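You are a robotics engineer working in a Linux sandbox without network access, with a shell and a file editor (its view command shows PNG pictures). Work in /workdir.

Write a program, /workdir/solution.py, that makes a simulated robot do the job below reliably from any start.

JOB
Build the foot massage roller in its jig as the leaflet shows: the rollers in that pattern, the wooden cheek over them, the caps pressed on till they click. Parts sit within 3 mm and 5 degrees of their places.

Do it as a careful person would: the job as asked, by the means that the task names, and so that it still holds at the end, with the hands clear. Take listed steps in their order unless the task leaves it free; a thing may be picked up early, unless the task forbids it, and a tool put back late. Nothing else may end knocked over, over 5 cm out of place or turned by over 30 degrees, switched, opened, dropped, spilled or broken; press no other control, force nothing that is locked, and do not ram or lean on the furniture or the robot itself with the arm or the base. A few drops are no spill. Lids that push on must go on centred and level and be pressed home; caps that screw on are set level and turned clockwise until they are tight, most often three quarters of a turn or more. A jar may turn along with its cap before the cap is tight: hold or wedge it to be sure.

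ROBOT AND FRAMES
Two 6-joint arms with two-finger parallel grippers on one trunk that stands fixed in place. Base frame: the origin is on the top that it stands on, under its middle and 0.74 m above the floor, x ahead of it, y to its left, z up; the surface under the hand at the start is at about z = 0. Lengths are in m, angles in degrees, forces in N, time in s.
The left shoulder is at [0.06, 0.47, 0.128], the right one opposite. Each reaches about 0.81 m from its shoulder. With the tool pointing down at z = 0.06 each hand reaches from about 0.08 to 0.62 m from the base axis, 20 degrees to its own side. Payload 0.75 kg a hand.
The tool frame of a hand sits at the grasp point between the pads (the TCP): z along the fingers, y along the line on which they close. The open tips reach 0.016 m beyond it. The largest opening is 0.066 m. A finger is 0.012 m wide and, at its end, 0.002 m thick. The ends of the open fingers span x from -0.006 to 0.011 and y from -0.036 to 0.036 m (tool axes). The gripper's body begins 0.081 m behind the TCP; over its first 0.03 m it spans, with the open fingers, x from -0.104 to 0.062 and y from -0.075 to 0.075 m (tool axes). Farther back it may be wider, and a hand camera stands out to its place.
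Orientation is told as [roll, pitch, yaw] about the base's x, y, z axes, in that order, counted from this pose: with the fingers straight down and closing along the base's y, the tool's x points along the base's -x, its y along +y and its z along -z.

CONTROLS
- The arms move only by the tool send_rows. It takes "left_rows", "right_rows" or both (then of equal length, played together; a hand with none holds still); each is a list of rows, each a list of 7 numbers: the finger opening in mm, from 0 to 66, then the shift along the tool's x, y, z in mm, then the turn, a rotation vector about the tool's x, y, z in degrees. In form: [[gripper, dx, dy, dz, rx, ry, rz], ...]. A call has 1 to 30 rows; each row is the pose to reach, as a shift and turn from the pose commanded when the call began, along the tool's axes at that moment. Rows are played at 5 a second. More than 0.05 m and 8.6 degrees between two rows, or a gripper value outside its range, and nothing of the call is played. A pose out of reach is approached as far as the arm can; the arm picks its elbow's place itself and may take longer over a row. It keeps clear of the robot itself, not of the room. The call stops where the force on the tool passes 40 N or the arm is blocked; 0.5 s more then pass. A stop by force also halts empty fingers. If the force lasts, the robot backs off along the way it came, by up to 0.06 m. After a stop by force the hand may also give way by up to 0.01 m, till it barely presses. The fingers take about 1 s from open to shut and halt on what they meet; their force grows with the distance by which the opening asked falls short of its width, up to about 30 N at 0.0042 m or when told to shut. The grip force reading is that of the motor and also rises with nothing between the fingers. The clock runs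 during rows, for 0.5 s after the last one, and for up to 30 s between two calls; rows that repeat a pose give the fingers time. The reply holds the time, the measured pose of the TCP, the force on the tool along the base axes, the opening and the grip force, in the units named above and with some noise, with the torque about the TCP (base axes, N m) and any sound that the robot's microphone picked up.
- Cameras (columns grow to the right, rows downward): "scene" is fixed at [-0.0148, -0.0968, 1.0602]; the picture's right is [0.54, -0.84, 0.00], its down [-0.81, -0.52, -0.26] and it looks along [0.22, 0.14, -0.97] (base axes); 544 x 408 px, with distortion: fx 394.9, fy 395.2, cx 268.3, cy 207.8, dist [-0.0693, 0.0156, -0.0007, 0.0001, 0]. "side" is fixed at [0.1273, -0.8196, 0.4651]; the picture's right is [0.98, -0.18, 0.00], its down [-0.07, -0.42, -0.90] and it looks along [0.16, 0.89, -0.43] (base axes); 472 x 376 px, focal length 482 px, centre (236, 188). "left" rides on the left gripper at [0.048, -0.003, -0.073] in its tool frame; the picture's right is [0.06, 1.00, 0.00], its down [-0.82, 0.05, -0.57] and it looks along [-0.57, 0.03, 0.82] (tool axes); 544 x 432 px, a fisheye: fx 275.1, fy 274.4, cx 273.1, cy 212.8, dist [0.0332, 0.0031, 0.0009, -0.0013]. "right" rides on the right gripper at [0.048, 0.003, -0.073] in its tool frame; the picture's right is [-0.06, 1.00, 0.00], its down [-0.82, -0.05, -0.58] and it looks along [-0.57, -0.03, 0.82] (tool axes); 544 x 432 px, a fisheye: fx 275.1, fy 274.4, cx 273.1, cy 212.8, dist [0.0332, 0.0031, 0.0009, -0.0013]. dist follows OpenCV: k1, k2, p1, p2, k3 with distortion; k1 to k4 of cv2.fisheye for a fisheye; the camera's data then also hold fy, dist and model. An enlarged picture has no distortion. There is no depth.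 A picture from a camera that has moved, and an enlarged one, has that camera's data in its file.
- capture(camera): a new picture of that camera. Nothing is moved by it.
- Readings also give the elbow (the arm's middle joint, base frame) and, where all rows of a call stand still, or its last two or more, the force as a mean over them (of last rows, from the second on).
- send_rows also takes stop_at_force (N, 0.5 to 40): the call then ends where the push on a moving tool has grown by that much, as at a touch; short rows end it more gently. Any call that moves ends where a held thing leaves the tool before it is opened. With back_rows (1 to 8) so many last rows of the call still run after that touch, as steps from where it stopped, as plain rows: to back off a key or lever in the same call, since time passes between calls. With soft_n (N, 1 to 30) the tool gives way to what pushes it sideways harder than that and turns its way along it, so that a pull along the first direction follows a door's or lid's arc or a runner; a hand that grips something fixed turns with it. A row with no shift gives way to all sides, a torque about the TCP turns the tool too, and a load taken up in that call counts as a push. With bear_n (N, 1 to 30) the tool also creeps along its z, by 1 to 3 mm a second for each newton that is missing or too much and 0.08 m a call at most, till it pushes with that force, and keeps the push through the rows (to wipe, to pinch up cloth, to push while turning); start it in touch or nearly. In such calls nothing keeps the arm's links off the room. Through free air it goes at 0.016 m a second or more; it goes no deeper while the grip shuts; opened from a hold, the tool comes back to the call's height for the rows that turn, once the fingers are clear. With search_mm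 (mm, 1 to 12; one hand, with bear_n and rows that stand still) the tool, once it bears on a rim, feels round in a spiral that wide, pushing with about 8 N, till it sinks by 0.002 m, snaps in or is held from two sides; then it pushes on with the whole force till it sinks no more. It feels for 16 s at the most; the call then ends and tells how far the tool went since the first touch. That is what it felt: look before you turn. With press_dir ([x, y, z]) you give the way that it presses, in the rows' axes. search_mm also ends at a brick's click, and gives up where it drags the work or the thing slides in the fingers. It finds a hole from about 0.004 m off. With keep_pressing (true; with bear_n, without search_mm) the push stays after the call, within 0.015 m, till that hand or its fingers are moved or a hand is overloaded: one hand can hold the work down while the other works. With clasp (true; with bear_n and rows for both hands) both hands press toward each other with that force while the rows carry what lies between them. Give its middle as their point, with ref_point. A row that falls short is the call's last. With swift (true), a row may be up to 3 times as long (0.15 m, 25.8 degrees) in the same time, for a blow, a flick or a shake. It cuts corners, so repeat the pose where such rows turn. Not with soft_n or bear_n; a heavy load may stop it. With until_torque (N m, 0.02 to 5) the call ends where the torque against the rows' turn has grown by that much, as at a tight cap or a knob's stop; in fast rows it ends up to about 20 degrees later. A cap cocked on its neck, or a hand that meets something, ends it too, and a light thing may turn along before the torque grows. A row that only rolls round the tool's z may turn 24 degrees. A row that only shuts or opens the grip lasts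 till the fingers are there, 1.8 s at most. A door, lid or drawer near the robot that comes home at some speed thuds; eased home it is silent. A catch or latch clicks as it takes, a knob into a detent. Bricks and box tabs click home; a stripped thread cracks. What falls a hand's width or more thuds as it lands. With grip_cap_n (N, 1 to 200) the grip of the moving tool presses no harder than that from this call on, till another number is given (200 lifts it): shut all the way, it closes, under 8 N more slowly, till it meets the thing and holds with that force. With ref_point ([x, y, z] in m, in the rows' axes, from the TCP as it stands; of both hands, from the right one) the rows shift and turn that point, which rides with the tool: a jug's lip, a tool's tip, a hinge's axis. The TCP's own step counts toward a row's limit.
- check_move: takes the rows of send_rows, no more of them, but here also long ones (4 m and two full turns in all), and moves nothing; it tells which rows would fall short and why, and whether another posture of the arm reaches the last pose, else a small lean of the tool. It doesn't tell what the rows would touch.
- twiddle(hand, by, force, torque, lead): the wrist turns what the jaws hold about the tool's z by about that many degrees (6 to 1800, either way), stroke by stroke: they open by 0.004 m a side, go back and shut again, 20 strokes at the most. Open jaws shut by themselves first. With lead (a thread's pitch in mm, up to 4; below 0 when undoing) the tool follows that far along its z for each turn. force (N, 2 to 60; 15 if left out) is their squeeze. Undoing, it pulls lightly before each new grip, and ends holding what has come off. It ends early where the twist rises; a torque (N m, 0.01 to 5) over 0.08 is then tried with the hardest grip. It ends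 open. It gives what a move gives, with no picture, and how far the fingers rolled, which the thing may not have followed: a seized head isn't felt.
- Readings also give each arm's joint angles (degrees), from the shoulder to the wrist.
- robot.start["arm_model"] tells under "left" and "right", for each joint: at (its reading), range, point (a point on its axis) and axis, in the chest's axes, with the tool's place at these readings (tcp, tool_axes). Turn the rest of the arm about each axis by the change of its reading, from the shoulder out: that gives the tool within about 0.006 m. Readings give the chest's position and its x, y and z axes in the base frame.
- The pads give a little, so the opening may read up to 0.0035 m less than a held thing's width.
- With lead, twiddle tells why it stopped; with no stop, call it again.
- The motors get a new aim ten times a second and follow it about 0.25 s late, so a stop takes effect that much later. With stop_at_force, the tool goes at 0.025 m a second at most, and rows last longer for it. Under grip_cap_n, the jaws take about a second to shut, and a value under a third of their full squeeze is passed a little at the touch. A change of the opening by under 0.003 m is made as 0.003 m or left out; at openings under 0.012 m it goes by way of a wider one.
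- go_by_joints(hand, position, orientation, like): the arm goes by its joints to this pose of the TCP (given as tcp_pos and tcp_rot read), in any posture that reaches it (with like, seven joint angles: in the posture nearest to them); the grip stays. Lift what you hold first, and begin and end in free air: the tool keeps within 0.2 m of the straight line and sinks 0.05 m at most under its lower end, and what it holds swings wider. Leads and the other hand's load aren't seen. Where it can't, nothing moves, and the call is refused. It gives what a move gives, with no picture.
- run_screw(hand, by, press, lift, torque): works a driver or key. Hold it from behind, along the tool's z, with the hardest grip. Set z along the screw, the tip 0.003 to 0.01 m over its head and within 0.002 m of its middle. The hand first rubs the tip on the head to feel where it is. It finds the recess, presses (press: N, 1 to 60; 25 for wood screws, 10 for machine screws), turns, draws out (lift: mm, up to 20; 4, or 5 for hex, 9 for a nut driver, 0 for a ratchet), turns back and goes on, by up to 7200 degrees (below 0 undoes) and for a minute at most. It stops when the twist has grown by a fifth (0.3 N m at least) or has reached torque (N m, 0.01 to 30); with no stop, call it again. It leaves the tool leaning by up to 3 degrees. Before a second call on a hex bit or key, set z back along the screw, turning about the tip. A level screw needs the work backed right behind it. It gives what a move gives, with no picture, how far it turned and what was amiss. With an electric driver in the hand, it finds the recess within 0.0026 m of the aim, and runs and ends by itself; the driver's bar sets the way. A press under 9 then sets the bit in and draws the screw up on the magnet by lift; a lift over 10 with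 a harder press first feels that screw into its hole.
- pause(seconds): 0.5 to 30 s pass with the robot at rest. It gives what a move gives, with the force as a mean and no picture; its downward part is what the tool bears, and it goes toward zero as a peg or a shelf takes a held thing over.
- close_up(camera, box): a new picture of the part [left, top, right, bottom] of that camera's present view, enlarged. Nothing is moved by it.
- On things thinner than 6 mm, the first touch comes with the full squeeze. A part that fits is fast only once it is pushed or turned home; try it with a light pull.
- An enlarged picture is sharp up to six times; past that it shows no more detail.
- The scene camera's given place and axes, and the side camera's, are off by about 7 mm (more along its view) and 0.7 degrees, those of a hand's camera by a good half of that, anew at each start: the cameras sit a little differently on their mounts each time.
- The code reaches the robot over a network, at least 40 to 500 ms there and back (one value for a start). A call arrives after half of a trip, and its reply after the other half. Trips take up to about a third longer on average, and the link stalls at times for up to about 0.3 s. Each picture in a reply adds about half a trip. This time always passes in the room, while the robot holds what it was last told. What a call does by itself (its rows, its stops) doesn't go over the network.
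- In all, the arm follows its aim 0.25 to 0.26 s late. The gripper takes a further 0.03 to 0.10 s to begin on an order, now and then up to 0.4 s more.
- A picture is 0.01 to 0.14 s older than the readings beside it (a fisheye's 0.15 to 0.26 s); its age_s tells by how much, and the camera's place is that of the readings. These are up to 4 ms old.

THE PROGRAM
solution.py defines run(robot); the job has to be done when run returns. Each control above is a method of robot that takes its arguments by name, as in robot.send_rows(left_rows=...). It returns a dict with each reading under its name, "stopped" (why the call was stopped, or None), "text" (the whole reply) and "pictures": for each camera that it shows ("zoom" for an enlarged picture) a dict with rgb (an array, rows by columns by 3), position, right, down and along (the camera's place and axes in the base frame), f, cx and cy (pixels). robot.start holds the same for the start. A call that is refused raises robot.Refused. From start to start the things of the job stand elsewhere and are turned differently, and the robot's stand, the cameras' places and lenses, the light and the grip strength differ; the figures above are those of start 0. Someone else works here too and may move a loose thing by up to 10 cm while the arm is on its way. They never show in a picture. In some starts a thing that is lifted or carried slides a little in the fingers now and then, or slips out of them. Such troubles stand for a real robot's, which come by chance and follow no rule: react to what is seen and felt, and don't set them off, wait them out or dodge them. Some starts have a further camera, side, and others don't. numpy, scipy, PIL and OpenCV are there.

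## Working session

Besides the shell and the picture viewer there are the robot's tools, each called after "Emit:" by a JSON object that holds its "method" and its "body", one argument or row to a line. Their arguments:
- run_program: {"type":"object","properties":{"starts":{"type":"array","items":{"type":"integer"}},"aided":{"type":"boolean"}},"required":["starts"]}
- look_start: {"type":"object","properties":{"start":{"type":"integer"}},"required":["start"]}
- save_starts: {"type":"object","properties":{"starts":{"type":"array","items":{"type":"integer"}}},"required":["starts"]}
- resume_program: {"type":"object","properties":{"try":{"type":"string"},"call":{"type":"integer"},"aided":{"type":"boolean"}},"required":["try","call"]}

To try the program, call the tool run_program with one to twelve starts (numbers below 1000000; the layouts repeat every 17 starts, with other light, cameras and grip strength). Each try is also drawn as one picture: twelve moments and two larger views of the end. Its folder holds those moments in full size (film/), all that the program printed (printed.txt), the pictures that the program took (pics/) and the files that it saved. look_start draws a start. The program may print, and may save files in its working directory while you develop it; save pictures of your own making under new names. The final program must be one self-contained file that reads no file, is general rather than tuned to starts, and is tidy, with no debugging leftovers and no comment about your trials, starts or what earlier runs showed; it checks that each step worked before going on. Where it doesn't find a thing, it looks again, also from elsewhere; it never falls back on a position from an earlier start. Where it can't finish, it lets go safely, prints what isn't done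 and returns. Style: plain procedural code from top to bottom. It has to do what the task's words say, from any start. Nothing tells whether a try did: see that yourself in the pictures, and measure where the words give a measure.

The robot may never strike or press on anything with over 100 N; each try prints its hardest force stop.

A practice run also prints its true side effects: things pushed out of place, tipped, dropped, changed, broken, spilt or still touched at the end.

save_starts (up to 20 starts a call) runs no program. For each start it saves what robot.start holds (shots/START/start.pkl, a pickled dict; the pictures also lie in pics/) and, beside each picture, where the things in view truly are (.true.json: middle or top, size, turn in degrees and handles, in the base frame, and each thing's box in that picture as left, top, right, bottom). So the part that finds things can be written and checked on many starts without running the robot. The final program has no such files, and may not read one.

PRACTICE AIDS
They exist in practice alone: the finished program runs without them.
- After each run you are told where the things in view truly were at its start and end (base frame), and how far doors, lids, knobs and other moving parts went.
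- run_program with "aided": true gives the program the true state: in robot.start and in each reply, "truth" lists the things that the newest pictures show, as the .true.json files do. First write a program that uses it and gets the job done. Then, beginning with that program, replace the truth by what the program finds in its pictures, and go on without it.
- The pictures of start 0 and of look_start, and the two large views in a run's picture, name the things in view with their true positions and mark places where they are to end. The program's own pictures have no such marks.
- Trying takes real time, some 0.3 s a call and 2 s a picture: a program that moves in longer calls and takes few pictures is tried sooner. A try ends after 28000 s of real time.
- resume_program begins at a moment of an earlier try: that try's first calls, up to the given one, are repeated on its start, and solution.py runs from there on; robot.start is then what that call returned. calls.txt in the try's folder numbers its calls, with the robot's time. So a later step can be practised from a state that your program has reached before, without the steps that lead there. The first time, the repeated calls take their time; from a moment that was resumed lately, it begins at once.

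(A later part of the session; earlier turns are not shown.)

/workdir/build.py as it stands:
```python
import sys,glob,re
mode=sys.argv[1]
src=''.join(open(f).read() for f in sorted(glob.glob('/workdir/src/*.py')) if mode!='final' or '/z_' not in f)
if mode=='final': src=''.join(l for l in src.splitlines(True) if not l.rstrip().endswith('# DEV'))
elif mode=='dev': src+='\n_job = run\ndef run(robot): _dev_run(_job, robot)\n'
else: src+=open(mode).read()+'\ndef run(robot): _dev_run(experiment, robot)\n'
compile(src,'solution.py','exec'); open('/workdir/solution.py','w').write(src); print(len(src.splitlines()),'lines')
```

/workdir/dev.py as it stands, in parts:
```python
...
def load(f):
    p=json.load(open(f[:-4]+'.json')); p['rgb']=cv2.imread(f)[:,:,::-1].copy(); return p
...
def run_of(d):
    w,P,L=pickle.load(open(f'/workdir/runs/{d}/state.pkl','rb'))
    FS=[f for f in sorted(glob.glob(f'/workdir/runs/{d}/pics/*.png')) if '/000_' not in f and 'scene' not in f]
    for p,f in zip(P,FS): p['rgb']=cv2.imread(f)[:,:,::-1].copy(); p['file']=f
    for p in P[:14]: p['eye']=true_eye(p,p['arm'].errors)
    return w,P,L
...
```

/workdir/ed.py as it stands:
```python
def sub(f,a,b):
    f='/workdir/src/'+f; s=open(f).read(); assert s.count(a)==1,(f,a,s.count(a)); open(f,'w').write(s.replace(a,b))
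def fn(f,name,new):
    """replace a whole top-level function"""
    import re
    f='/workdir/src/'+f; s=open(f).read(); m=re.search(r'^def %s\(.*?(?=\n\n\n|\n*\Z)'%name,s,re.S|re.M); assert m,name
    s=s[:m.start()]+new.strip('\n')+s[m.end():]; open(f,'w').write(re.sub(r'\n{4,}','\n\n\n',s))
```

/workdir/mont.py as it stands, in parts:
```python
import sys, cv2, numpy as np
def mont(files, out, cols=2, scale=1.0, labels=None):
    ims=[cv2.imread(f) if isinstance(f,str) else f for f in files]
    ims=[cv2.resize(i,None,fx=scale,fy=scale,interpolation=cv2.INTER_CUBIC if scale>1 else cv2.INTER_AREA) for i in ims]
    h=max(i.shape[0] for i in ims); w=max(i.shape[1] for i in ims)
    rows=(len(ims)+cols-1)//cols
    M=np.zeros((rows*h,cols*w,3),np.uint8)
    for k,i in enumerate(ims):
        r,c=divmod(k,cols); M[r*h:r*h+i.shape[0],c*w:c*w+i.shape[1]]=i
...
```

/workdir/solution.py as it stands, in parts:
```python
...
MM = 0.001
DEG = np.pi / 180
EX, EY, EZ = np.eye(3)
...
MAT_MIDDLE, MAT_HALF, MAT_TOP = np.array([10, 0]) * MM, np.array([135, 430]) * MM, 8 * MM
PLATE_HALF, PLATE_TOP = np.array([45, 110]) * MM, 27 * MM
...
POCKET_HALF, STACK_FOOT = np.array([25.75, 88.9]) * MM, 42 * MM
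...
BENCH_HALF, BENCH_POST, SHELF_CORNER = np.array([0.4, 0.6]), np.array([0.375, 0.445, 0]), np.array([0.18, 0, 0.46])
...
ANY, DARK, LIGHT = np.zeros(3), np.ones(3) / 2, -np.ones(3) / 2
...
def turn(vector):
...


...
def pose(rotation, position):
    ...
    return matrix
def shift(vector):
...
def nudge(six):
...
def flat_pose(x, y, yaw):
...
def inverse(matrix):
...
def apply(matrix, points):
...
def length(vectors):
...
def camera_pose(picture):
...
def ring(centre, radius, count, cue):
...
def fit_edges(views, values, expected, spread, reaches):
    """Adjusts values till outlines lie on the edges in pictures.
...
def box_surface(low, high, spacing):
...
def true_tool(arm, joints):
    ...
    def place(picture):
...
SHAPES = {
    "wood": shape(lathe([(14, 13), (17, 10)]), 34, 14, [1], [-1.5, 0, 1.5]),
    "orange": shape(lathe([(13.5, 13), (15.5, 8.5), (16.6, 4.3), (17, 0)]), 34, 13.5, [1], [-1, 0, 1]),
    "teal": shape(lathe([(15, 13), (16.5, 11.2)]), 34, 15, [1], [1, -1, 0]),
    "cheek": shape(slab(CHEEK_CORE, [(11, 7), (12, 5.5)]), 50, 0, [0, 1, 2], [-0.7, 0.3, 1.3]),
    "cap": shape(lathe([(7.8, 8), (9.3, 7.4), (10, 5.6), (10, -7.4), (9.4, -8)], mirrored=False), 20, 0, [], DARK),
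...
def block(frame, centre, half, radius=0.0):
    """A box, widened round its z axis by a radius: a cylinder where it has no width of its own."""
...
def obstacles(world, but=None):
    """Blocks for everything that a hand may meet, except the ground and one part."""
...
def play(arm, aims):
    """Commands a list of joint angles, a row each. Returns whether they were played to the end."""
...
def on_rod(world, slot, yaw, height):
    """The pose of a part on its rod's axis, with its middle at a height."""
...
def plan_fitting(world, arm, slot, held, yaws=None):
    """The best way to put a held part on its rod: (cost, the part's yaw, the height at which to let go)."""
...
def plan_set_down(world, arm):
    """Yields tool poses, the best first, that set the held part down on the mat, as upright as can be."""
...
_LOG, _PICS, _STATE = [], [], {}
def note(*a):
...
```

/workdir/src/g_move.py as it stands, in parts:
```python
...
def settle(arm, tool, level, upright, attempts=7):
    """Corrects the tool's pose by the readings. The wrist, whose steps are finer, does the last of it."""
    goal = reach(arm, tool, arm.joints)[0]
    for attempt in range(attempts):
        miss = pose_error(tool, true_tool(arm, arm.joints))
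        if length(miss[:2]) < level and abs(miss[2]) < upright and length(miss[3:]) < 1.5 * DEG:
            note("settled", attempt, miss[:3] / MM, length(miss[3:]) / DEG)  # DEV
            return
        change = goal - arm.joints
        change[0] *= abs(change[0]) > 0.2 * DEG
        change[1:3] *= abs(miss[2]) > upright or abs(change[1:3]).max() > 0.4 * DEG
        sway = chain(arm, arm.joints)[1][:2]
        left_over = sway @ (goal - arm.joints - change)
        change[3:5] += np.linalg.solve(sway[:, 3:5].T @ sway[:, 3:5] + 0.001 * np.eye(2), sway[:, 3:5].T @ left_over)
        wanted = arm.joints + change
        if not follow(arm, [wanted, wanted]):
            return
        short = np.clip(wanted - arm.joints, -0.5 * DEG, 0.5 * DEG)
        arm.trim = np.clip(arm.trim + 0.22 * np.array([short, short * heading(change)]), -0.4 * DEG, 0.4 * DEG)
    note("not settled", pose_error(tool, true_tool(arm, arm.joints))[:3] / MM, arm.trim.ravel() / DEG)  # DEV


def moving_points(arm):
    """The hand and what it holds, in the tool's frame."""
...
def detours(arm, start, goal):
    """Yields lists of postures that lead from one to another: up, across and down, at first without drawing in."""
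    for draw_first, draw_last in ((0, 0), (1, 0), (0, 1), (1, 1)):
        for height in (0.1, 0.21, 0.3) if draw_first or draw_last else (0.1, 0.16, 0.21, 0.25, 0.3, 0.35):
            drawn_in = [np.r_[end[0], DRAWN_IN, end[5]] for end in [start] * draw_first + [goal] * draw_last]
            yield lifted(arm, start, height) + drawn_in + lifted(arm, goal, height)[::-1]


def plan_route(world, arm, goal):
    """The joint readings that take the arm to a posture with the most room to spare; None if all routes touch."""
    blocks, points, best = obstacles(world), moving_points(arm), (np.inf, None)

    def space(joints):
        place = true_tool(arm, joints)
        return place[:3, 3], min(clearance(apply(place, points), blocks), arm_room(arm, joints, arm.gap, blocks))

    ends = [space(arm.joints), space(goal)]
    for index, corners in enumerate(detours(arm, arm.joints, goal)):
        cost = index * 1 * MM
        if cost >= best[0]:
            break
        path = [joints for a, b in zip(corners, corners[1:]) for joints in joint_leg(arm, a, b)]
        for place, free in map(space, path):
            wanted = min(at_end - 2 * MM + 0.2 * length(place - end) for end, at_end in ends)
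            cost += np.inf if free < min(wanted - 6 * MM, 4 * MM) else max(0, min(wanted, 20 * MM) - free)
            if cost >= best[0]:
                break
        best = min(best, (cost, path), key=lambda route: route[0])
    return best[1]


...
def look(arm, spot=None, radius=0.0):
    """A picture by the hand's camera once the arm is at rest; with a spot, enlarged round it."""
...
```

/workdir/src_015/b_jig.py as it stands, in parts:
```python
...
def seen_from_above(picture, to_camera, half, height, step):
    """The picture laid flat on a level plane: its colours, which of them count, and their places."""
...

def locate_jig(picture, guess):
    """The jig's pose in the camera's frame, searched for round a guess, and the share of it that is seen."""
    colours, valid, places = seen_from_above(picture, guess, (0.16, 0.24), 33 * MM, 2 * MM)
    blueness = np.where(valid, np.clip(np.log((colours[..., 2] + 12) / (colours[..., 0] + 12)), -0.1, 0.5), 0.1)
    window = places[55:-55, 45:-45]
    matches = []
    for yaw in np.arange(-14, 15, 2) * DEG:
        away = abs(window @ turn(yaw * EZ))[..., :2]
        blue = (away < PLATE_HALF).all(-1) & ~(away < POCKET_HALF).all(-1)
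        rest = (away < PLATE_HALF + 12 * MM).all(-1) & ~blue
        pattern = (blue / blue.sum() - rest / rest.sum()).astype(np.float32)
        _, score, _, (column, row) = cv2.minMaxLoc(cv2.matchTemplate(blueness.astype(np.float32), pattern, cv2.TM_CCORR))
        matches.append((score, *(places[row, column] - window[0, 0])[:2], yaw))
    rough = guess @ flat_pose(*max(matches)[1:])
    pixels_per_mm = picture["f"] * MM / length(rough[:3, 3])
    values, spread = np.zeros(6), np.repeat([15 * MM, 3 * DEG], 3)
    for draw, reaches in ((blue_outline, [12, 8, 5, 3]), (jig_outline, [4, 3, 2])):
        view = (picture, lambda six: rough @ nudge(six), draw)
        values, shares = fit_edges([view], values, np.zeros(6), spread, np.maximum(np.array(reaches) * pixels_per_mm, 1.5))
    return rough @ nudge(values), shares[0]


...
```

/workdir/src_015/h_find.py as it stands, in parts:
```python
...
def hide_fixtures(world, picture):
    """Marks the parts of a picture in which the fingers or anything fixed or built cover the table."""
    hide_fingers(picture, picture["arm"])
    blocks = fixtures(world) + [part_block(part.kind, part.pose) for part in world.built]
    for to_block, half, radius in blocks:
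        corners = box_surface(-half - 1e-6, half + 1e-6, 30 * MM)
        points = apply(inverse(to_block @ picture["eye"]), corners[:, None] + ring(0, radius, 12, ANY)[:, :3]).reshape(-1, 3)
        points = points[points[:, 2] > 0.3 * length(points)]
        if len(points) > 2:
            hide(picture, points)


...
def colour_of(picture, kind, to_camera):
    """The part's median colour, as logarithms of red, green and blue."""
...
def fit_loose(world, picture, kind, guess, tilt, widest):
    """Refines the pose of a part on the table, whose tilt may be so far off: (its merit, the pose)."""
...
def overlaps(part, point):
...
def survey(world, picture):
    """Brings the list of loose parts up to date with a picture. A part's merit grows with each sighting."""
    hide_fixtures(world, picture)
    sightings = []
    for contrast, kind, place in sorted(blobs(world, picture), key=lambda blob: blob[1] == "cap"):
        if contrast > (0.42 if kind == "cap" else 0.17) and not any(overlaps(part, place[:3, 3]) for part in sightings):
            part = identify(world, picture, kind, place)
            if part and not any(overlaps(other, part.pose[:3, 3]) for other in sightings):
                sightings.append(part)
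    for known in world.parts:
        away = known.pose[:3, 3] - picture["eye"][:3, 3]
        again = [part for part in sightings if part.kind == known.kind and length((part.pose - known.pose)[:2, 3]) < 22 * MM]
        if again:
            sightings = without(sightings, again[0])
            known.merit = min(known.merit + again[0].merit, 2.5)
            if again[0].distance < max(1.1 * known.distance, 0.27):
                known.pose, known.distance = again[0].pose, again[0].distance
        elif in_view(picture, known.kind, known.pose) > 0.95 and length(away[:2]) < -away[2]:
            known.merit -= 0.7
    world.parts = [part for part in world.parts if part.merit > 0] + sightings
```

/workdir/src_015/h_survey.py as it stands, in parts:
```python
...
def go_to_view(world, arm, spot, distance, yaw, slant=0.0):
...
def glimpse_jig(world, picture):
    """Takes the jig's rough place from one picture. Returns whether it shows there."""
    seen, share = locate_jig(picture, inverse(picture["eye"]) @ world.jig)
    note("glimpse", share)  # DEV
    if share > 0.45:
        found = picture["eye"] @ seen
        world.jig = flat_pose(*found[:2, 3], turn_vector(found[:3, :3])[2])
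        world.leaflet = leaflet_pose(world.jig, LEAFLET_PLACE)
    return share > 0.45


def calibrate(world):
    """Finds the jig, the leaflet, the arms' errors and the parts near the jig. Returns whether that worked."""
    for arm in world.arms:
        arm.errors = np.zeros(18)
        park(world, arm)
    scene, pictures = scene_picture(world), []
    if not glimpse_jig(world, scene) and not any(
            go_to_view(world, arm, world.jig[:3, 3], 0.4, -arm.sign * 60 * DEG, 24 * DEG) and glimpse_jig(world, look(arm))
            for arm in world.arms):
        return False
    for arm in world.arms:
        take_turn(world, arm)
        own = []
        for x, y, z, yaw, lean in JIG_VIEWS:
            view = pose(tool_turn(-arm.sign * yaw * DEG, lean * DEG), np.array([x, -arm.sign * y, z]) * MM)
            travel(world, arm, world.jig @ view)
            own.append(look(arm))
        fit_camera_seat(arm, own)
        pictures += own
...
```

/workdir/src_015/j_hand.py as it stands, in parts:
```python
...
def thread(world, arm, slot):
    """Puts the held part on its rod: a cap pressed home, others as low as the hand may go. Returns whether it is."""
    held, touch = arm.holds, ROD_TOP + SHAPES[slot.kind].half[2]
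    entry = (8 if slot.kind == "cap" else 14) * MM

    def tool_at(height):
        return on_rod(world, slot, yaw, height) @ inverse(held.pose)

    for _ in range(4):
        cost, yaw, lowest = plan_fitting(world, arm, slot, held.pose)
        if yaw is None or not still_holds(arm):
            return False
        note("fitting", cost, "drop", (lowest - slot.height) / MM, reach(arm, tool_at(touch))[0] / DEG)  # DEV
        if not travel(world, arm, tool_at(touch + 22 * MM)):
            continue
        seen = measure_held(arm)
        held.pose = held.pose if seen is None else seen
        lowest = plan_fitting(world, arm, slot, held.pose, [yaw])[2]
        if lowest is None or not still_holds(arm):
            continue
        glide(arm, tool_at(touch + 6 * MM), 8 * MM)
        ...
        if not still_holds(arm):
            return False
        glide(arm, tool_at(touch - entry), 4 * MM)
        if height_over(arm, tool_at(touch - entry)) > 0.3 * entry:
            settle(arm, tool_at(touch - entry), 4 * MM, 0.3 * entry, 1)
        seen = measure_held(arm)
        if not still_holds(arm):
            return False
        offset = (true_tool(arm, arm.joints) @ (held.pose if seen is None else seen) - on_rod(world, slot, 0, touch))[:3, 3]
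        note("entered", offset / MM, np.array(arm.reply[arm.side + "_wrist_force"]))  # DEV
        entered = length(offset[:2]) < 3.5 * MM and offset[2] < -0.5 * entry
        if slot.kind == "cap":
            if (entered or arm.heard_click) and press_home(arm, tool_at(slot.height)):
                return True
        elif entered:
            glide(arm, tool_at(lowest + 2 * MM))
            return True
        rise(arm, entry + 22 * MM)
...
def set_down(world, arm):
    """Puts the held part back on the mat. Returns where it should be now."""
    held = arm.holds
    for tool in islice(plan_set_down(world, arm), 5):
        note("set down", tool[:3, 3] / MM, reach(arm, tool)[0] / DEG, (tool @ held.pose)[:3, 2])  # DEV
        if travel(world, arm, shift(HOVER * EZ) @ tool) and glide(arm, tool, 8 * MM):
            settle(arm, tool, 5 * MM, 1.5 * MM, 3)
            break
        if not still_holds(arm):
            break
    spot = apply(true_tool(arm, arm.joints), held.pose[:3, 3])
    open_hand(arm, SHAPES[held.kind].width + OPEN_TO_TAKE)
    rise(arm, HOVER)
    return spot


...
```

```bash
cd /workdir && python3 - <<'EOF'
from ed import *
sub('g_move.py','for height in (0.1, 0.21, 0.3) if','for height in (0, 0.12, 0.21, 0.3) if')
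sub('g_move.py','''    blocks, points, best = obstacles(world), moving_points(arm), (np.inf, None)
''','''    blocks = [*obstacles(world), block(np.eye(4), np.zeros(3), [1, 1, MAT_TOP])]
    points, best = moving_points(arm), (np.inf, None)
''')
sub('j_hand.py','islice(plan_set_down(world, arm), 5)','islice(plan_set_down(world, arm), 12)')
fn('b_jig.py','locate_jig','''
def match_jig(picture, guess, slack):
    """The level shift and turn from a guess, within so much slack along x and y, that best meet the jig's blue."""
    step = 2 * MM
    margin = np.round(np.array(slack) / step).astype(int)
    colours, valid, places = seen_from_above(picture, guess, np.array([0.07, 0.13]) + margin * step, 33 * MM, step)
    blueness = np.where(valid, np.clip(np.log((colours[..., 2] + 12) / (colours[..., 0] + 12)), -0.1, 0.5), 0.1)
    window, matches = places[margin[1]:-margin[1], margin[0]:-margin[0]], []
    for yaw in np.arange(-14, 15, 2) * DEG:
        away = abs(window @ turn(yaw * EZ))[..., :2]
        blue = (away < PLATE_HALF).all(-1) & ~(away < POCKET_HALF).all(-1)
        rest = (away < PLATE_HALF + 12 * MM).all(-1) & ~blue
        pattern = blue / blue.sum() - rest / rest.sum()
        scores = cv2.matchTemplate(blueness.astype(np.float32), pattern.astype(np.float32), cv2.TM_CCORR)
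        _, score, _, (column, row) = cv2.minMaxLoc(scores)
        matches.append((score, *(places[row, column] - window[0, 0])[:2], yaw))
    return flat_pose(*max(matches)[1:])


def locate_jig(picture, guess, slack=(0.09, 0.11)):
    """The jig's pose in the camera's frame, searched for round a guess, and the share of it that is seen."""
    rough = guess @ match_jig(picture, guess, slack)
    pixels_per_mm = picture["f"] * MM / length(rough[:3, 3])
    values, spread = np.zeros(6), np.repeat([15 * MM, 3 * DEG], 3)
    for draw, millimetres in ((blue_outline, [12, 8, 5, 3]), (jig_outline, [4, 3, 2])):
        view = (picture, lambda six: rough @ nudge(six), draw)
        reaches = np.maximum(np.array(millimetres) * pixels_per_mm, 1.5)
        values, shares = fit_edges([view], values, np.zeros(6), spread, reaches)
    return rough @ nudge(values), shares[0]
''')
sub('h_survey.py','locate_jig(picture, inverse(picture["eye"]) @ world.jig)','locate_jig(picture, inverse(picture["eye"]) @ world.jig, (0.13, 0.22))')
EOF
cat > t54.py <<'EOF'
from dev import *
for d in sorted(glob.glob('runs/015_*')+glob.glob('runs/010_*')):
    w,P,L=run_of(d[5:]); f=[f for f in sorted(glob.glob(d+'/pics/*_scene.png')) if '/000_' not in f][0]
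    p=load(f); p['eye']=camera_pose(p); out=[]
    for g in ((.28,0),(.4,-.12),(.2,.12)):
        T,s=locate_jig(p,inverse(p['eye'])@flat_pose(*g,0),(.13,.22)); out.append((round(s,2),int(1e3*length(((p['eye']@T)-w.jig)[:2,3]))))
    print(d[-3:],w.jig[:2,3],np.array(out).ravel())
EOF
python3 t54.py; python3 build.py final; awk 'length>120{print FILENAME": "FNR": "length}' solution.py; python3 -m pyflakes solution.py 2>&1 | head
```

```text
102 [0.302 0.031] [ 0.97 24.    0.97 24.    0.97 24.  ]
103 [ 0.25  -0.023] [ 0.81 21.    0.8  21.    0.81 21.  ]
104 [ 0.301 -0.072] [ 0.72 10.    0.72 10.    0.72 10.  ]
106 [0.256 0.082] [0.93 9.   0.93 9.   0.93 9.  ]
107 [ 0.253 -0.018] [ 0.87  2.    0.25 65.    0.87  2.  ]
109 [0.297 0.032] [ 0.79 24.    0.79 24.    0.79 24.  ]
113 [0.303 0.031] [ 0.81 27.    0.81 27.    0.81 27.  ]
114 [0.3  0.08] [ 0.79 16.    0.79 16.    0.79 16.  ]
115 [0.302 0.031] [ 0.92 12.    0.92 12.    0.92 12.  ]
116 [ 0.301 -0.068] [ 0.83 11.    0.83 11.    0.83 11.  ]
205 [ 0.249 -0.024] [ 0.92 16.    0.25 55.    0.92 16.  ]
206 [ 0.301 -0.072] [ 0.84 13.    0.84 13.    0.84 13.  ]
207 [0.3  0.03] [ 0.84 17.    0.84 17.    0.84 17.  ]
208 [0.257 0.082] [0.75 8.   0.58 9.   0.75 8.  ]
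210 [0.299 0.031] [0.94 7.   0.94 7.   0.94 7.  ]
212 [0.301 0.029] [0.86 4.   0.86 4.   0.86 4.  ]
213 [ 0.3   -0.068] [ 0.84 10.    0.84 10.    0.84 10.  ]
214 [0.3   0.029] [ 0.92 23.    0.92 23.    0.92 23.  ]
217 [0.302 0.032] [ 0.86 11.    0.86 11.    0.86 11.  ]
218 [ 0.3   -0.068] [ 0.71 15.    0.71 15.    0.71 15.  ]
219 [0.305 0.028] [ 0.93 16.    0.93 16.    0.93 16.  ]
220 [0.302 0.029] [0.98 6.   0.98 6.   0.98 6.  ]
1619 lines
solution.py: 895: 125
solution.py: 905: 131
solution.py: 916: 147
solution.py: 933: 134
solution.py: 1052: 125
solution.py: 1118: 123
solution.py: 1465: 124
python3.13: No module named pyflakes
```

```bash
cd /workdir && python3 - <<'EOF'
from ed import *
sub('h_find.py','''        corners = box_surface(-half - 1e-6, half + 1e-6, 30 * MM)
        points = apply(inverse(to_block @ picture["eye"]), corners[:, None] + ring(0, radius, 12, ANY)[:, :3]).reshape(-1, 3)
''','''        surface = box_surface(-half - 1e-6, half + 1e-6, 30 * MM)[:, None] + ring(0, radius, 12, ANY)[:, :3]
        points = apply(inverse(to_block @ picture["eye"]), surface.reshape(-1, 3))
''')
fn('h_find.py','blobs','''
def probes(kind):
    """Offsets from a part's middle that lie on it and just round it, and the yaws at which to try them."""
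    if kind != "cheek":
        return (*(ring(0, SHAPES[kind].width * size, count, ANY)[:, :3] for size, count in ((0.3, 6), (0.9, 12))), [0])
    on, beside = ([[x, y, 0] for x in (-across, across) for y in (-70, -25, 25, 70)] for across in (15, 38))
    ends = [[x, y, 0] for x in (-12, 12) for y in (-102, 102)]
    return np.array(on) * MM, np.array(beside + ends) * MM, np.arange(0, 180, 10) * DEG


def ranked(likeness, offsets, fill, rank, stride):
    """For every so many cells of a map, the value of that rank (0 to 1) among the cells at these offsets from it."""
    padded, size = np.pad(likeness, 60, constant_values=np.nan), len(likeness)
    stack = [padded[row:row + size:stride, column:column + size:stride]
             for column, row, _ in np.round(offsets).astype(int) + 60]
    return np.sort(np.nan_to_num(stack, nan=fill), 0)[int(rank * len(stack))]


def blobs(world, picture):
    """Places where something of a part's size and hue stands out from the table: (contrast, kind, pose)."""
    step, eye, sight = 2 * MM, picture["eye"][:3, 3], picture["eye"][:3, 2]
    window = shift((eye - 0.3 * sight * eye[2] / sight[2]) * [1, 1, 0])
    colours, valid, places = seen_from_above(picture, inverse(picture["eye"]) @ window, (0.36, 0.36), 20 * MM, step)
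    places, found = apply(window, places), []
    valid &= (abs(apply(inverse(world.jig), places)[..., :2]) < BENCH_HALF).all(-1)
    valid &= length((places - eye)[..., :2]) < 1.4 * eye[2]
    for kind in ("wood", "teal", "cap", "cheek"):
        likeness = cv2.GaussianBlur(np.log(colours + 12) @ -SHAPES[kind].cue.astype(np.float32), (0, 0), 1)
        likeness[~valid] = np.nan
        (inner, outer, yaws), stride, scores = probes(kind), 2 if kind == "cheek" else 1, []
        for yaw in yaws:
            to_cells = turn(-yaw * EZ) / step
            contrast = (ranked(likeness, inner @ to_cells, -9, 0.35, stride)
                        - ranked(likeness, outer @ to_cells, 9, 0.6, stride))
            scores.append(cv2.GaussianBlur(np.maximum(contrast, 0), (0, 0), 1.5))
        best, turned = np.max(scores, 0), np.argmax(scores, 0)
        peaks = (best == cv2.dilate(best, np.ones((15, 15)))) & (best > (0.42 if kind == "cap" else 0.17))
        found += [(best[cell], kind, pose(turn(yaws[turned[cell]] * EZ), places[::stride, ::stride][cell]))
                  for cell in zip(*np.nonzero(peaks))]
    return sorted(found, key=lambda blob: (blob[1] == "cap", -blob[0]))
''')
sub('h_find.py','''    for contrast, kind, place in sorted(blobs(world, picture), key=lambda blob: blob[1] == "cap"):
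        if contrast > (0.42 if kind == "cap" else 0.17) and not any(overlaps(part, place[:3, 3]) for part in sightings):
''','''    for _, kind, place in blobs(world, picture):
        if not any(overlaps(part, place[:3, 3]) for part in sightings):
''')
sub('h_find.py','''        again = [part for part in sightings if part.kind == known.kind and length((part.pose - known.pose)[:2, 3]) < 22 * MM]
''','''        again = [part for part in sightings
                 if part.kind == known.kind and length((part.pose - known.pose)[:2, 3]) < 22 * MM]
''')
sub('h_survey.py','''    if not glimpse_jig(world, scene) and not any(
            go_to_view(world, arm, world.jig[:3, 3], 0.4, -arm.sign * 60 * DEG, 24 * DEG) and glimpse_jig(world, look(arm))
            for arm in world.arms):
        return False
''','''    if not glimpse_jig(world, scene) and not any(glimpse_by_hand(world, arm) for arm in world.arms):
        return False
''')
sub('h_survey.py','''def calibrate(world):''','''def glimpse_by_hand(world, arm):
    there = go_to_view(world, arm, world.jig[:3, 3], 0.4, -arm.sign * 60 * DEG, 24 * DEG)
    return there and glimpse_jig(world, look(arm))


def calibrate(world):''')
sub('j_hand.py','''        offset = (true_tool(arm, arm.joints) @ (held.pose if seen is None else seen) - on_rod(world, slot, 0, touch))[:3, 3]
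''','''        place = true_tool(arm, arm.joints) @ (held.pose if seen is None else seen)
        offset = (place - on_rod(world, slot, 0, touch))[:3, 3]
''')
sub('j_hand.py','''        cost, yaw, lowest = plan_fitting(world, arm, slot, held.pose)
''','''        _, yaw, lowest = plan_fitting(world, arm, slot, held.pose)
''')
sub('j_hand.py','note("fitting", cost, "drop"','note("fitting", _, "drop"')
sub('g_move.py','for attempt in range(attempts):','for _ in range(attempts):')
sub('g_move.py','note("settled", attempt,','note("settled", _,')
EOF
(timeout 560 python3 t48.py 010_start116 010_start102 010_start103 > v/o1.txt 2>&1 &) ; timeout 560 python3 t48.py 010_start104 010_start106 010_start107 > v/o2.txt 2>&1; sleep 20; cat v/o1.txt v/o2.txt; python3 build.py final; awk 'length>120{print FILENAME": "FNR": "length}' solution.py
```

```text
010_start116 14 12 missing [] ['FP cap [ 0.499 -0.432  0.007] m1.00', 'cap tilt 68/86 m0.92']
   cap 2 [ 0.462 -0.362] tilt 112 right cost 126.3 lean -65 [  -4.   35.   94.   42.   80. -113.] fit 100.0   0.3s
010_start102 14 10 missing [] []
010_start103 22 12 missing [] []
   cap 1 [ 0.135 -0.378] tilt 0 right cost 13.5 lean -15 [ 48. -18. 153.   3.  59.   3.] fit 0.9 drop 0 [61. 26. 58. 16. 94. 90.] 2.2s
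010_start104 22 17 missing [] []
010_start106 22 13 missing [] ['cap tilt 14/87 m2.50']
010_start107 14 9 missing [] ['teal tilt 8/20 m2.50']
1629 lines
```

```bash
cd /workdir && cat > exp.py <<'EOF'
def experiment(robot):
    rng = np.random.default_rng(int(abs(robot.start["pictures"]["scene"]["position"][0]) * 1e6))
    due = {int(rng.integers(0, 6)), int(rng.integers(6, 12)), int(rng.choice([12, 13, 14, 15]))}
    plain = follow
    def faulty(arm, path):
        n = len(_STATE["world"].built)
        if arm.holds and len(path) > 12 and n in due:
            due.discard(n)
            k = int(rng.uniform(0.1, 0.6) * len(path))
            plain(arm, path[:k])
            held, gap = arm.holds, arm.gap
            note("INJECT", held.kind, true_tool(arm, arm.joints)[:3, 3] / MM)
            print("test drop", held.kind, (true_tool(arm, arm.joints)[:3, 3] / MM).round())
            arm.holds, arm.gap = None, gap + 8 * MM
            play(arm, [arm.aim] * 2)
            arm.holds, arm.gap = held, gap
            play(arm, [arm.aim])
            arm.adrift = True
            return False
        return plain(arm, path)
    globals()["follow"] = faulty
    run_job(robot)
run_job = run
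EOF
python3 build.py exp.py; tail -5 solution.py
```

```text
1710 lines
    globals()["follow"] = faulty
    run_job(robot)
run_job = run

def run(robot): _dev_run(experiment, robot)
```

Emit:
{"method": "run_program", "body": {
  "starts": [235,222,229,231,225,237]
}}

```text
start 235: the program ran to its end; ended at 866 s after 507 calls; force stops 0; side effects: none; picture: runs/016_start235/film.png
truly, at the start (base frame, m): ridged wooden roller middle [0.077, 0.277, 0.013], turned 28.0 degrees; orange barrel roller middle [0.279, -0.461, 0.021], turned 136.0 degrees; ridged wooden roller middle [0.222, 0.299, 0.021], turned 7.0 degrees; teal fluted roller middle [0.063, 0.123, 0.013], turned -166.0 degrees; ridged wooden roller middle [0.189, -0.088, 0.021], turned -95.0 degrees; teal fluted roller middle [0.144, 0.106, 0.013], turned 79.0 degrees; teal fluted roller middle [0.31, -0.375, 0.021], turned 26.0 degrees; ridged wooden roller middle [0.193, -0.022, 0.021], turned 113.0 degrees; teal fluted roller middle [0.291, -0.318, 0.021], turned 116.0 degrees; ridged wooden roller middle [0.166, -0.33, 0.018], turned -125.0 degrees; orange barrel roller middle [0.279, 0.213, 0.021], turned -132.0 degrees; ridged wooden roller middle [0.377, -0.321, 0.021], turned 27.0 degrees; dark wooden cheek middle [0.49, 0.19, 0.012], turned -9.0 degrees; black end cap middle [0.328, -0.437, 0.016], turned -18.0 degrees; black end cap middle [0.463, -0.363, 0.01], turned 92.0 degrees; black end cap middle [0.498, -0.432, 0.008], turned 43.0 degrees
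truly, at the end (base frame, m): ridged wooden roller middle [0.3, -0.015, 0.055], turned -173.0 degrees; orange barrel roller middle [0.3, -0.07, 0.055], turned 171.0 degrees; ridged wooden roller middle [0.3, -0.014, 0.133], turned -4.0 degrees; teal fluted roller middle [0.3, -0.015, 0.107], turned 134.0 degrees; ridged wooden roller middle [0.3, -0.071, 0.081], turned -97.0 degrees; teal fluted roller middle [0.299, -0.015, 0.081], turned 50.0 degrees; teal fluted roller middle [0.3, -0.126, 0.081], turned -9.0 degrees; ridged wooden roller middle [0.3, -0.071, 0.107], turned 128.0 degrees; teal fluted roller middle [0.3, -0.126, 0.107], turned 134.0 degrees; ridged wooden roller middle [0.3, -0.125, 0.055], turned 116.0 degrees; orange barrel roller middle [0.3, -0.07, 0.133], turned -25.0 degrees; ridged wooden roller middle [0.3, -0.125, 0.133], turned 52.0 degrees; dark wooden cheek middle [0.3, -0.071, 0.153], turned -90.0 degrees; black end cap middle [0.3, -0.07, 0.169], turned 32.0 degrees; black end cap middle [0.3, -0.015, 0.169], turned -19.0 degrees; black end cap middle [0.3, -0.125, 0.169], turned 75.0 degrees
test drop orange [ 286. -458.  100.]
test drop teal [ 65. 125. 161.]
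test drop cap [ 350. -376.  177.]
The foot massage roller is built.
sim 866 s, real 1643 s, cpu 126 s, calls 507, pics 105, mem 154

start 222: the program ran to its end; ended at 940 s after 496 calls; force stops 0; side effects: none; picture: runs/016_start222/film.png
truly, at the start (base frame, m): ridged wooden roller middle [0.164, 0.213, 0.021], turned 165.0 degrees; orange barrel roller middle [0.244, -0.412, 0.021], turned -99.0 degrees; ridged wooden roller middle [0.128, 0.298, 0.021], turned -167.0 degrees; teal fluted roller middle [0.228, 0.349, 0.021], turned 65.0 degrees; ridged wooden roller middle [0.349, -0.343, 0.021], turned -23.0 degrees; teal fluted roller middle [0.48, 0.205, 0.013], turned -141.0 degrees; teal fluted roller middle [0.136, -0.085, 0.021], turned 136.0 degrees; ridged wooden roller middle [0.166, -0.003, 0.021], turned 28.0 degrees; teal fluted roller middle [0.203, -0.273, 0.021], turned 131.0 degrees; ridged wooden roller middle [0.117, -0.173, 0.019], turned -61.0 degrees; orange barrel roller middle [0.206, 0.278, 0.021], turned -37.0 degrees; ridged wooden roller middle [0.358, -0.156, 0.021], turned -76.0 degrees; dark wooden cheek middle [0.288, 0.364, 0.015], turned 90.0 degrees; black end cap middle [0.14, -0.375, 0.016], turned 19.0 degrees; black end cap middle [0.18, -0.371, 0.016], turned 48.0 degrees; black end cap middle [0.392, -0.414, 0.016], turned 83.0 degrees
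truly, at the end (base frame, m): ridged wooden roller middle [0.25, 0.034, 0.055], turned 172.0 degrees; orange barrel roller middle [0.25, -0.021, 0.055], turned -38.0 degrees; ridged wooden roller middle [0.25, 0.035, 0.133], turned -154.0 degrees; teal fluted roller middle [0.25, 0.034, 0.107], turned 7.0 degrees; ridged wooden roller middle [0.25, -0.076, 0.055], turned 21.0 degrees; teal fluted roller middle [0.25, 0.034, 0.081], turned -174.0 degrees; teal fluted roller middle [0.251, -0.076, 0.107], turned 104.0 degrees; ridged wooden roller middle [0.25, -0.02, 0.107], turned -7.0 degrees; teal fluted roller middle [0.25, -0.076, 0.081], turned 140.0 degrees; ridged wooden roller middle [0.25, -0.075, 0.133], turned 168.0 degrees; orange barrel roller middle [0.25, -0.02, 0.133], turned -40.0 degrees; ridged wooden roller middle [0.251, -0.021, 0.081], turned -56.0 degrees; dark wooden cheek middle [0.25, -0.02, 0.153], turned 90.0 degrees; black end cap middle [0.25, -0.021, 0.169], turned -60.0 degrees; black end cap middle [0.25, 0.034, 0.169], turned -134.0 degrees; black end cap middle [0.25, -0.076, 0.169], turned 134.0 degrees
test drop orange [ 323. -246.  183.]
test drop orange [252. 136. 218.]
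test drop cap [ 387. -417.  130.]
The foot massage roller is built.
sim 940 s, real 1852 s, cpu 130 s, calls 496, pics 102, mem 154

start 229: the program ran to its end; ended at 957 s after 531 calls; force stops 0; side effects: none; picture: runs/016_start229/film.png
truly, at the start (base frame, m): ridged wooden roller middle [0.28, 0.378, 0.021], turned 6.0 degrees; orange barrel roller middle [0.205, 0.102, 0.021], turned -75.0 degrees; ridged wooden roller middle [0.322, 0.278, 0.021], turned 124.0 degrees; teal fluted roller middle [0.248, 0.433, 0.021], turned 64.0 degrees; ridged wooden roller middle [0.383, -0.033, 0.021], turned -117.0 degrees; teal fluted roller middle [0.09, 0.257, 0.013], turned -155.0 degrees; teal fluted roller middle [0.229, -0.138, 0.021], turned 79.0 degrees; ridged wooden roller middle [0.353, 0.416, 0.021], turned -147.0 degrees; teal fluted roller middle [0.39, -0.372, 0.021], turned -52.0 degrees; ridged wooden roller middle [0.293, -0.381, 0.021], turned -96.0 degrees; orange barrel roller middle [0.471, 0.331, 0.013], turned -53.0 degrees; ridged wooden roller middle [0.345, -0.269, 0.021], turned 179.0 degrees; dark wooden cheek middle [0.394, 0.289, 0.015], turned 93.0 degrees; black end cap middle [0.374, -0.205, 0.016], turned 58.0 degrees; black end cap middle [0.038, -0.113, 0.008], turned -103.0 degrees; black end cap middle [0.222, -0.381, 0.016], turned -92.0 degrees
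truly, at the end (base frame, m): ridged wooden roller middle [0.3, 0.085, 0.055], turned -9.0 degrees; orange barrel roller middle [0.301, 0.03, 0.055], turned -171.0 degrees; ridged wooden roller middle [0.3, 0.03, 0.107], turned 100.0 degrees; teal fluted roller middle [0.299, 0.085, 0.107], turned 8.0 degrees; ridged wooden roller middle [0.3, 0.03, 0.081], turned -170.0 degrees; teal fluted roller middle [0.299, 0.085, 0.081], turned -126.0 degrees; teal fluted roller middle [0.3, -0.025, 0.107], turned 84.0 degrees; ridged wooden roller middle [0.299, 0.085, 0.133], turned 8.0 degrees; teal fluted roller middle [0.301, -0.024, 0.081], turned -6.0 degrees; ridged wooden roller middle [0.301, -0.024, 0.055], turned -64.0 degrees; orange barrel roller middle [0.299, 0.03, 0.133], turned -109.0 degrees; ridged wooden roller middle [0.3, -0.025, 0.133], turned -150.0 degrees; dark wooden cheek middle [0.3, 0.03, 0.153], turned 90.0 degrees; black end cap middle [0.3, 0.03, 0.169], turned 77.0 degrees; black end cap middle [0.3, 0.085, 0.169], turned 155.0 degrees; black end cap middle [0.3, -0.025, 0.169], turned -165.0 degrees
test drop wood [384. -35. 188.]
test drop wood [369. 380. 168.]
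test drop cap [ 376. -202.  154.]
The foot massage roller is built.
sim 957 s, real 1935 s, cpu 137 s, calls 531, pics 114, mem 153

start 231: the program ran to its end; ended at 1143 s after 616 calls; force stops 0; side effects: none; picture: runs/016_start231/film.png
truly, at the start (base frame, m): ridged wooden roller middle [0.219, 0.149, 0.021], turned 75.0 degrees; orange barrel roller middle [0.177, -0.251, 0.021], turned 117.0 degrees; ridged wooden roller middle [0.21, 0.416, 0.021], turned 25.0 degrees; teal fluted roller middle [0.128, 0.306, 0.013], turned 152.0 degrees; ridged wooden roller middle [0.108, -0.072, 0.013], turned 9.0 degrees; teal fluted roller middle [0.244, 0.217, 0.021], turned -132.0 degrees; teal fluted roller middle [0.381, -0.091, 0.021], turned -156.0 degrees; ridged wooden roller middle [0.334, 0.188, 0.021], turned -102.0 degrees; teal fluted roller middle [0.205, -0.098, 0.021], turned -28.0 degrees; ridged wooden roller middle [0.489, -0.255, 0.013], turned 7.0 degrees; orange barrel roller middle [0.397, 0.243, 0.021], turned 42.0 degrees; ridged wooden roller middle [0.28, -0.329, 0.021], turned 171.0 degrees; dark wooden cheek middle [0.373, 0.415, 0.015], turned 38.0 degrees; black end cap middle [0.276, -0.379, 0.016], turned 158.0 degrees; black end cap middle [0.244, -0.281, 0.016], turned -75.0 degrees; black end cap middle [0.439, -0.366, 0.016], turned -82.0 degrees
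truly, at the end (base frame, m): ridged wooden roller middle [0.299, 0.03, 0.107], turned 6.0 degrees; orange barrel roller middle [0.3, 0.029, 0.055], turned 144.0 degrees; ridged wooden roller middle [0.299, 0.084, 0.133], turned 128.0 degrees; teal fluted roller middle [0.3, 0.084, 0.107], turned -171.0 degrees; ridged wooden roller middle [0.299, 0.03, 0.081], turned 97.0 degrees; teal fluted roller middle [0.299, 0.084, 0.081], turned -101.0 degrees; teal fluted roller middle [0.299, -0.025, 0.107], turned -88.0 degrees; ridged wooden roller middle [0.3, 0.085, 0.055], turned -83.0 degrees; teal fluted roller middle [0.299, -0.025, 0.081], turned -43.0 degrees; ridged wooden roller middle [0.299, -0.025, 0.133], turned -9.0 degrees; orange barrel roller middle [0.3, 0.029, 0.133], turned 20.0 degrees; ridged wooden roller middle [0.3, -0.025, 0.055], turned 124.0 degrees; dark wooden cheek middle [0.3, 0.03, 0.153], turned -90.0 degrees; black end cap middle [0.3, -0.025, 0.169], turned -162.0 degrees; black end cap middle [0.3, 0.085, 0.169], turned -168.0 degrees; black end cap middle [0.3, 0.03, 0.169], turned -46.0 degrees
test drop wood [113. -70. 207.]
test drop wood [ 491. -252.  125.]
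test drop cap [ 275. -377.  104.]
The foot massage roller is built.
sim 1143 s, real 2216 s, cpu 162 s, calls 616, pics 138, mem 154

start 225: the program ran to its end; ended at 1011 s after 567 calls; force stops 0; side effects: none; picture: runs/016_start225/film.png
truly, at the start (base frame, m): ridged wooden roller middle [0.226, 0.264, 0.021], turned 129.0 degrees; orange barrel roller middle [0.144, -0.297, 0.021], turned 152.0 degrees; ridged wooden roller middle [0.132, 0.025, 0.021], turned 147.0 degrees; teal fluted roller middle [0.305, 0.479, 0.021], turned 20.0 degrees; ridged wooden roller middle [0.355, -0.28, 0.021], turned 88.0 degrees; teal fluted roller middle [0.162, 0.107, 0.021], turned 38.0 degrees; teal fluted roller middle [0.344, -0.004, 0.021], turned 10.0 degrees; ridged wooden roller middle [0.041, 0.184, 0.013], turned -92.0 degrees; teal fluted roller middle [0.363, -0.332, 0.021], turned 170.0 degrees; ridged wooden roller middle [0.336, -0.09, 0.021], turned -30.0 degrees; orange barrel roller middle [0.019, 0.335, 0.013], turned 62.0 degrees; ridged wooden roller middle [0.33, 0.157, 0.021], turned -93.0 degrees; dark wooden cheek middle [0.4, 0.379, 0.015], turned -159.0 degrees; black end cap middle [0.408, -0.217, 0.01], turned 105.0 degrees; black end cap middle [0.312, -0.262, 0.016], turned 13.0 degrees; black end cap middle [0.06, -0.194, 0.008], turned 47.0 degrees
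truly, at the end (base frame, m): ridged wooden roller middle [0.25, 0.136, 0.133], turned 98.0 degrees; orange barrel roller middle [0.25, 0.081, 0.055], turned -72.0 degrees; ridged wooden roller middle [0.25, 0.08, 0.081], turned 174.0 degrees; teal fluted roller middle [0.25, 0.135, 0.107], turned -44.0 degrees; ridged wooden roller middle [0.25, 0.026, 0.055], turned -141.0 degrees; teal fluted roller middle [0.25, 0.135, 0.081], turned 101.0 degrees; teal fluted roller middle [0.25, 0.026, 0.107], turned -142.0 degrees; ridged wooden roller middle [0.25, 0.135, 0.055], turned -42.0 degrees; teal fluted roller middle [0.25, 0.025, 0.081], turned -157.0 degrees; ridged wooden roller middle [0.25, 0.025, 0.133], turned -24.0 degrees; orange barrel roller middle [0.25, 0.081, 0.133], turned 88.0 degrees; ridged wooden roller middle [0.251, 0.08, 0.107], turned 48.0 degrees; dark wooden cheek middle [0.25, 0.081, 0.153], turned 90.0 degrees; black end cap middle [0.25, 0.135, 0.169], turned -51.0 degrees; black end cap middle [0.25, 0.025, 0.169], turned 36.0 degrees; black end cap middle [0.25, 0.08, 0.169], turned 91.0 degrees
test drop teal [111. 223. 243.]
test drop teal [254. 221. 244.]
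test drop cap [ 320. -255.  153.]
The foot massage roller is built.
sim 1011 s, real 2049 s, cpu 159 s, calls 567, pics 111, mem 154

start 237: the program ran to its end; ended at 1084 s after 576 calls; force stops 0; side effects: none; picture: runs/016_start237/film.png
truly, at the start (base frame, m): ridged wooden roller middle [0.217, 0.123, 0.021], turned 70.0 degrees; orange barrel roller middle [0.18, -0.091, 0.021], turned -170.0 degrees; ridged wooden roller middle [0.247, 0.4, 0.021], turned 18.0 degrees; teal fluted roller middle [0.177, 0.182, 0.021], turned -143.0 degrees; ridged wooden roller middle [0.295, -0.334, 0.021], turned 0.0 degrees; teal fluted roller middle [0.33, 0.405, 0.021], turned 37.0 degrees; teal fluted roller middle [0.222, -0.364, 0.021], turned 175.0 degrees; ridged wooden roller middle [0.182, 0.404, 0.021], turned -167.0 degrees; teal fluted roller middle [0.227, -0.295, 0.021], turned -138.0 degrees; ridged wooden roller middle [0.204, -0.019, 0.021], turned -84.0 degrees; orange barrel roller middle [0.417, 0.281, 0.021], turned -148.0 degrees; ridged wooden roller middle [0.097, -0.111, 0.013], turned -22.0 degrees; dark wooden cheek middle [0.407, 0.078, 0.015], turned 87.0 degrees; black end cap middle [0.343, -0.344, 0.016], turned -153.0 degrees; black end cap middle [0.547, -0.276, 0.008], turned 31.0 degrees; black end cap middle [0.436, -0.217, 0.016], turned 180.0 degrees
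truly, at the end (base frame, m): ridged wooden roller middle [0.299, 0.029, 0.107], turned -7.0 degrees; orange barrel roller middle [0.3, 0.03, 0.055], turned -145.0 degrees; ridged wooden roller middle [0.3, 0.084, 0.055], turned -26.0 degrees; teal fluted roller middle [0.299, 0.085, 0.081], turned -134.0 degrees; ridged wooden roller middle [0.299, -0.026, 0.055], turned 49.0 degrees; teal fluted roller middle [0.299, 0.085, 0.107], turned -1.0 degrees; teal fluted roller middle [0.3, -0.026, 0.081], turned 165.0 degrees; ridged wooden roller middle [0.299, 0.084, 0.133], turned 23.0 degrees; teal fluted roller middle [0.299, -0.026, 0.107], turned -139.0 degrees; ridged wooden roller middle [0.299, 0.03, 0.081], turned -37.0 degrees; orange barrel roller middle [0.299, 0.03, 0.133], turned 173.0 degrees; ridged wooden roller middle [0.3, -0.026, 0.133], turned -51.0 degrees; dark wooden cheek middle [0.299, 0.03, 0.153], turned 90.0 degrees; black end cap middle [0.299, -0.026, 0.169], turned -164.0 degrees; black end cap middle [0.299, 0.029, 0.169], turned -12.0 degrees; black end cap middle [0.299, 0.084, 0.169], turned -173.0 degrees
test drop orange [177. -88. 205.]
test drop wood [298. 284. 171.]
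test drop cap [ 417. -114.  205.]
The foot massage roller is built.
sim 1084 s, real 2086 s, cpu 159 s, calls 576, pics 121, mem 153
```

```bash
cd /workdir; cp -r src src_016; for d in runs/016_*; do echo "== $d slots $(grep -c SLOT $d/log.txt) fittings $(grep -c fitting $d/log.txt)"; grep -E "STOP|no route|LOST|gave up|no grasp|pick failed|set down|SOUND" $d/log.txt | grep -v "snap" | cut -c1-130 | head -16; done; awk '/SLOT cap/{f=1} f' runs/016_start235/log.txt | grep -E "grasp|near|set down|gripped" | cut -c1-150
```

```text
== runs/016_start222 slots 19 fittings 19
 167.5 SOUND thud
 169.1 LOST [ 323.86 -245.38  184.55]
 635.5 SOUND thud
 637.1 LOST [252.88 135.25 219.13]
 786.8 LOST [ 387.33 -416.68  131.63]
== runs/016_start225 slots 21 fittings 19
 361.6 SOUND thud
 363.0 LOST [111.75 222.54 242.49]
 429.1 gave up
 487.6 SOUND thud
 489.0 LOST [254.3  218.81 244.73]
 828.1 SOUND thud
 829.3 LOST [ 320.47 -255.17  153.27]
 882.2 set down [ 256.11 -112.74   32.87] [  52.71   45.72   67.23   18.39  110.53 -156.99] [-0.43 -0.25  0.87]
== runs/016_start229 slots 19 fittings 19
 303.3 SOUND thud
 304.7 LOST [383.93 -35.74 190.77]
 629.3 SOUND thud
 630.7 LOST [369.61 379.39 168.5 ]
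 848.4 SOUND thud
 849.7 LOST [ 376.09 -201.28  157.03]
== runs/016_start231 slots 19 fittings 19
 390.3 SOUND thud
 391.8 LOST [113.72 -68.87 208.11]
 644.7 SOUND thud
 646.2 LOST [ 491.61 -251.79  128.26]
1002.0 LOST [ 275.93 -376.49  105.39]
== runs/016_start235 slots 20 fittings 19
 160.9 LOST [ 286.14 -457.83  101.54]
 474.6 SOUND thud
 475.8 LOST [ 66.12 124.64 161.5 ]
 713.0 SOUND thud
 714.2 LOST [ 350.16 -375.01  177.17]
 800.1 set down [ 339.07 -227.74   32.43] [  31.08   37.95   83.97   17.95   98.97 -153.11] [-0.64 -0.    0.77]
== runs/016_start237 slots 20 fittings 19
 222.8 SOUND thud
 224.2 LOST [177.   -88.09 208.4 ]
 394.6 gave up
 745.0 SOUND thud
 746.3 LOST [298.95 283.12 171.56]
1024.3 SOUND thud
1025.5 LOST [ 419.68 -113.28  204.88]
 689.6 grasp right [ 328.99 -436.47   15.91] axis [0. 0. 1.] cost 1.91 held [-0.34 -0.   -0.94] [  5.53 -11.75 148.16   5.75  24.78 -16.75]
 703.6 near 0.97 [ 328.14 -434.66   16.92] [-0. -0.  1.]
 707.8 gripped 18.70 33.30 [ 3.49  0.   13.14]
 719.6 grasp right [ 499.24 -430.57    7.52] axis [-0. -0.  1.] cost 1.56 held [-0.34 -0.   -0.94] [  3.71  16.98 112.72   7.46  32.26 -23.07]
 726.5 near 0.93 [ 499.73 -430.21    9.5 ] [ 0. -0.  1.]
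 731.0 gripped 18.70 32.90 [ 3.79  0.   13.4 ]
 751.7 grasp right [ 350.99 -374.83   15.54] axis [-0. -0.  1.] cost 1.92 held [-0.34 -0.   -0.94] [ 15.63  -5.1  141.25   9.79  25.79 -25.59]
 759.4 near 0.90 [ 352.11 -374.7    16.89] [0. 0. 1.]
 763.8 gripped 18.70 32.70 [ 3.64  0.   13.92]
 785.2 grasp right [ 464.54 -359.82   10.45] axis [ 0.99 -0.1   0.06] cost 130.06 held [-1.   -0.   -0.09] [  8.7   21.8  102.91  15.27  55.67   3.32]
 794.2 near 0.89 [ 464.52 -360.95   11.94] [ 0.99 -0.11  0.06]
 798.7 gripped 19.00 33.00 [ 2.2   0.   13.74]
 800.1 set down [ 339.07 -227.74   32.43] [  31.08   37.95   83.97   17.95   98.97 -153.11] [-0.64 -0.    0.77]
 828.5 grasp right [ 337.44 -227.18   15.59] axis [-0. -0.  1.] cost 1.78 held [-0.34 -0.   -0.94] [ 41.53   4.72 128.92   0.18  27.15  -5.58]
 836.5 near 0.95 [ 338.37 -226.78   16.63] [-0.  0.  1.]
 840.9 gripped 18.70 33.20 [ 2.77  0.   12.99]
```

```bash
cd /workdir && cat > t55.py <<'EOF'
from dev import *
H={}
for d in sorted(glob.glob('runs/01[056]_*')):
    try: w,P,L=run_of(d[5:])
    except Exception as e: print(d,e); continue
    for i,p in enumerate(P):
        if 'loose' in p:
            kind,T=p['loose']; q=P[i-1] if kind!='cheek' else p
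            if q.get('model')!='fisheye': continue
            m,F=fit_loose(w,q,kind,T,3*DEG,4*MM)
            if m<.75: continue
            r,g,b=colour_of(q,kind,inverse(q['eye'])@F)
            H.setdefault(kind,[]).append((r-g,r-b,r,int(d[-3:])))
for k,v in H.items():
    v=np.array(v); print(k,len(v),'r-g',np.percentile(v[:,0],[0,2,50,98,100]),'r-b',np.percentile(v[:,1],[0,2,50,98,100]),'r',np.exp(np.percentile(v[:,2],[0,50,100])))
EOF
python3 t55.py
```

```text
wood 174 r-g [0.137 0.16  0.241 0.338 0.366] r-b [0.442 0.53  0.663 0.877 0.918] r [ 74.454 144.884 258.476]
orange 61 r-g [0.511 0.532 0.602 0.682 0.682] r-b [1.192 1.238 1.48  1.744 1.878] r [101.05  154.857 258.815]
teal 77 r-g [-1.605 -1.513 -1.216 -0.752 -0.716] r-b [-1.527 -1.497 -1.19  -0.725 -0.676] r [13.945 33.177 61.957]
cheek 26 r-g [0.18  0.195 0.255 0.396 0.403] r-b [0.365 0.39  0.513 0.776 0.789] r [ 62.699  79.75  138.891]
cap 119 r-g [-0.21  -0.161 -0.061  0.051  0.117] r-b [-0.302 -0.277 -0.102  0.162  0.208] r [21.643 36.935 58.136]
```

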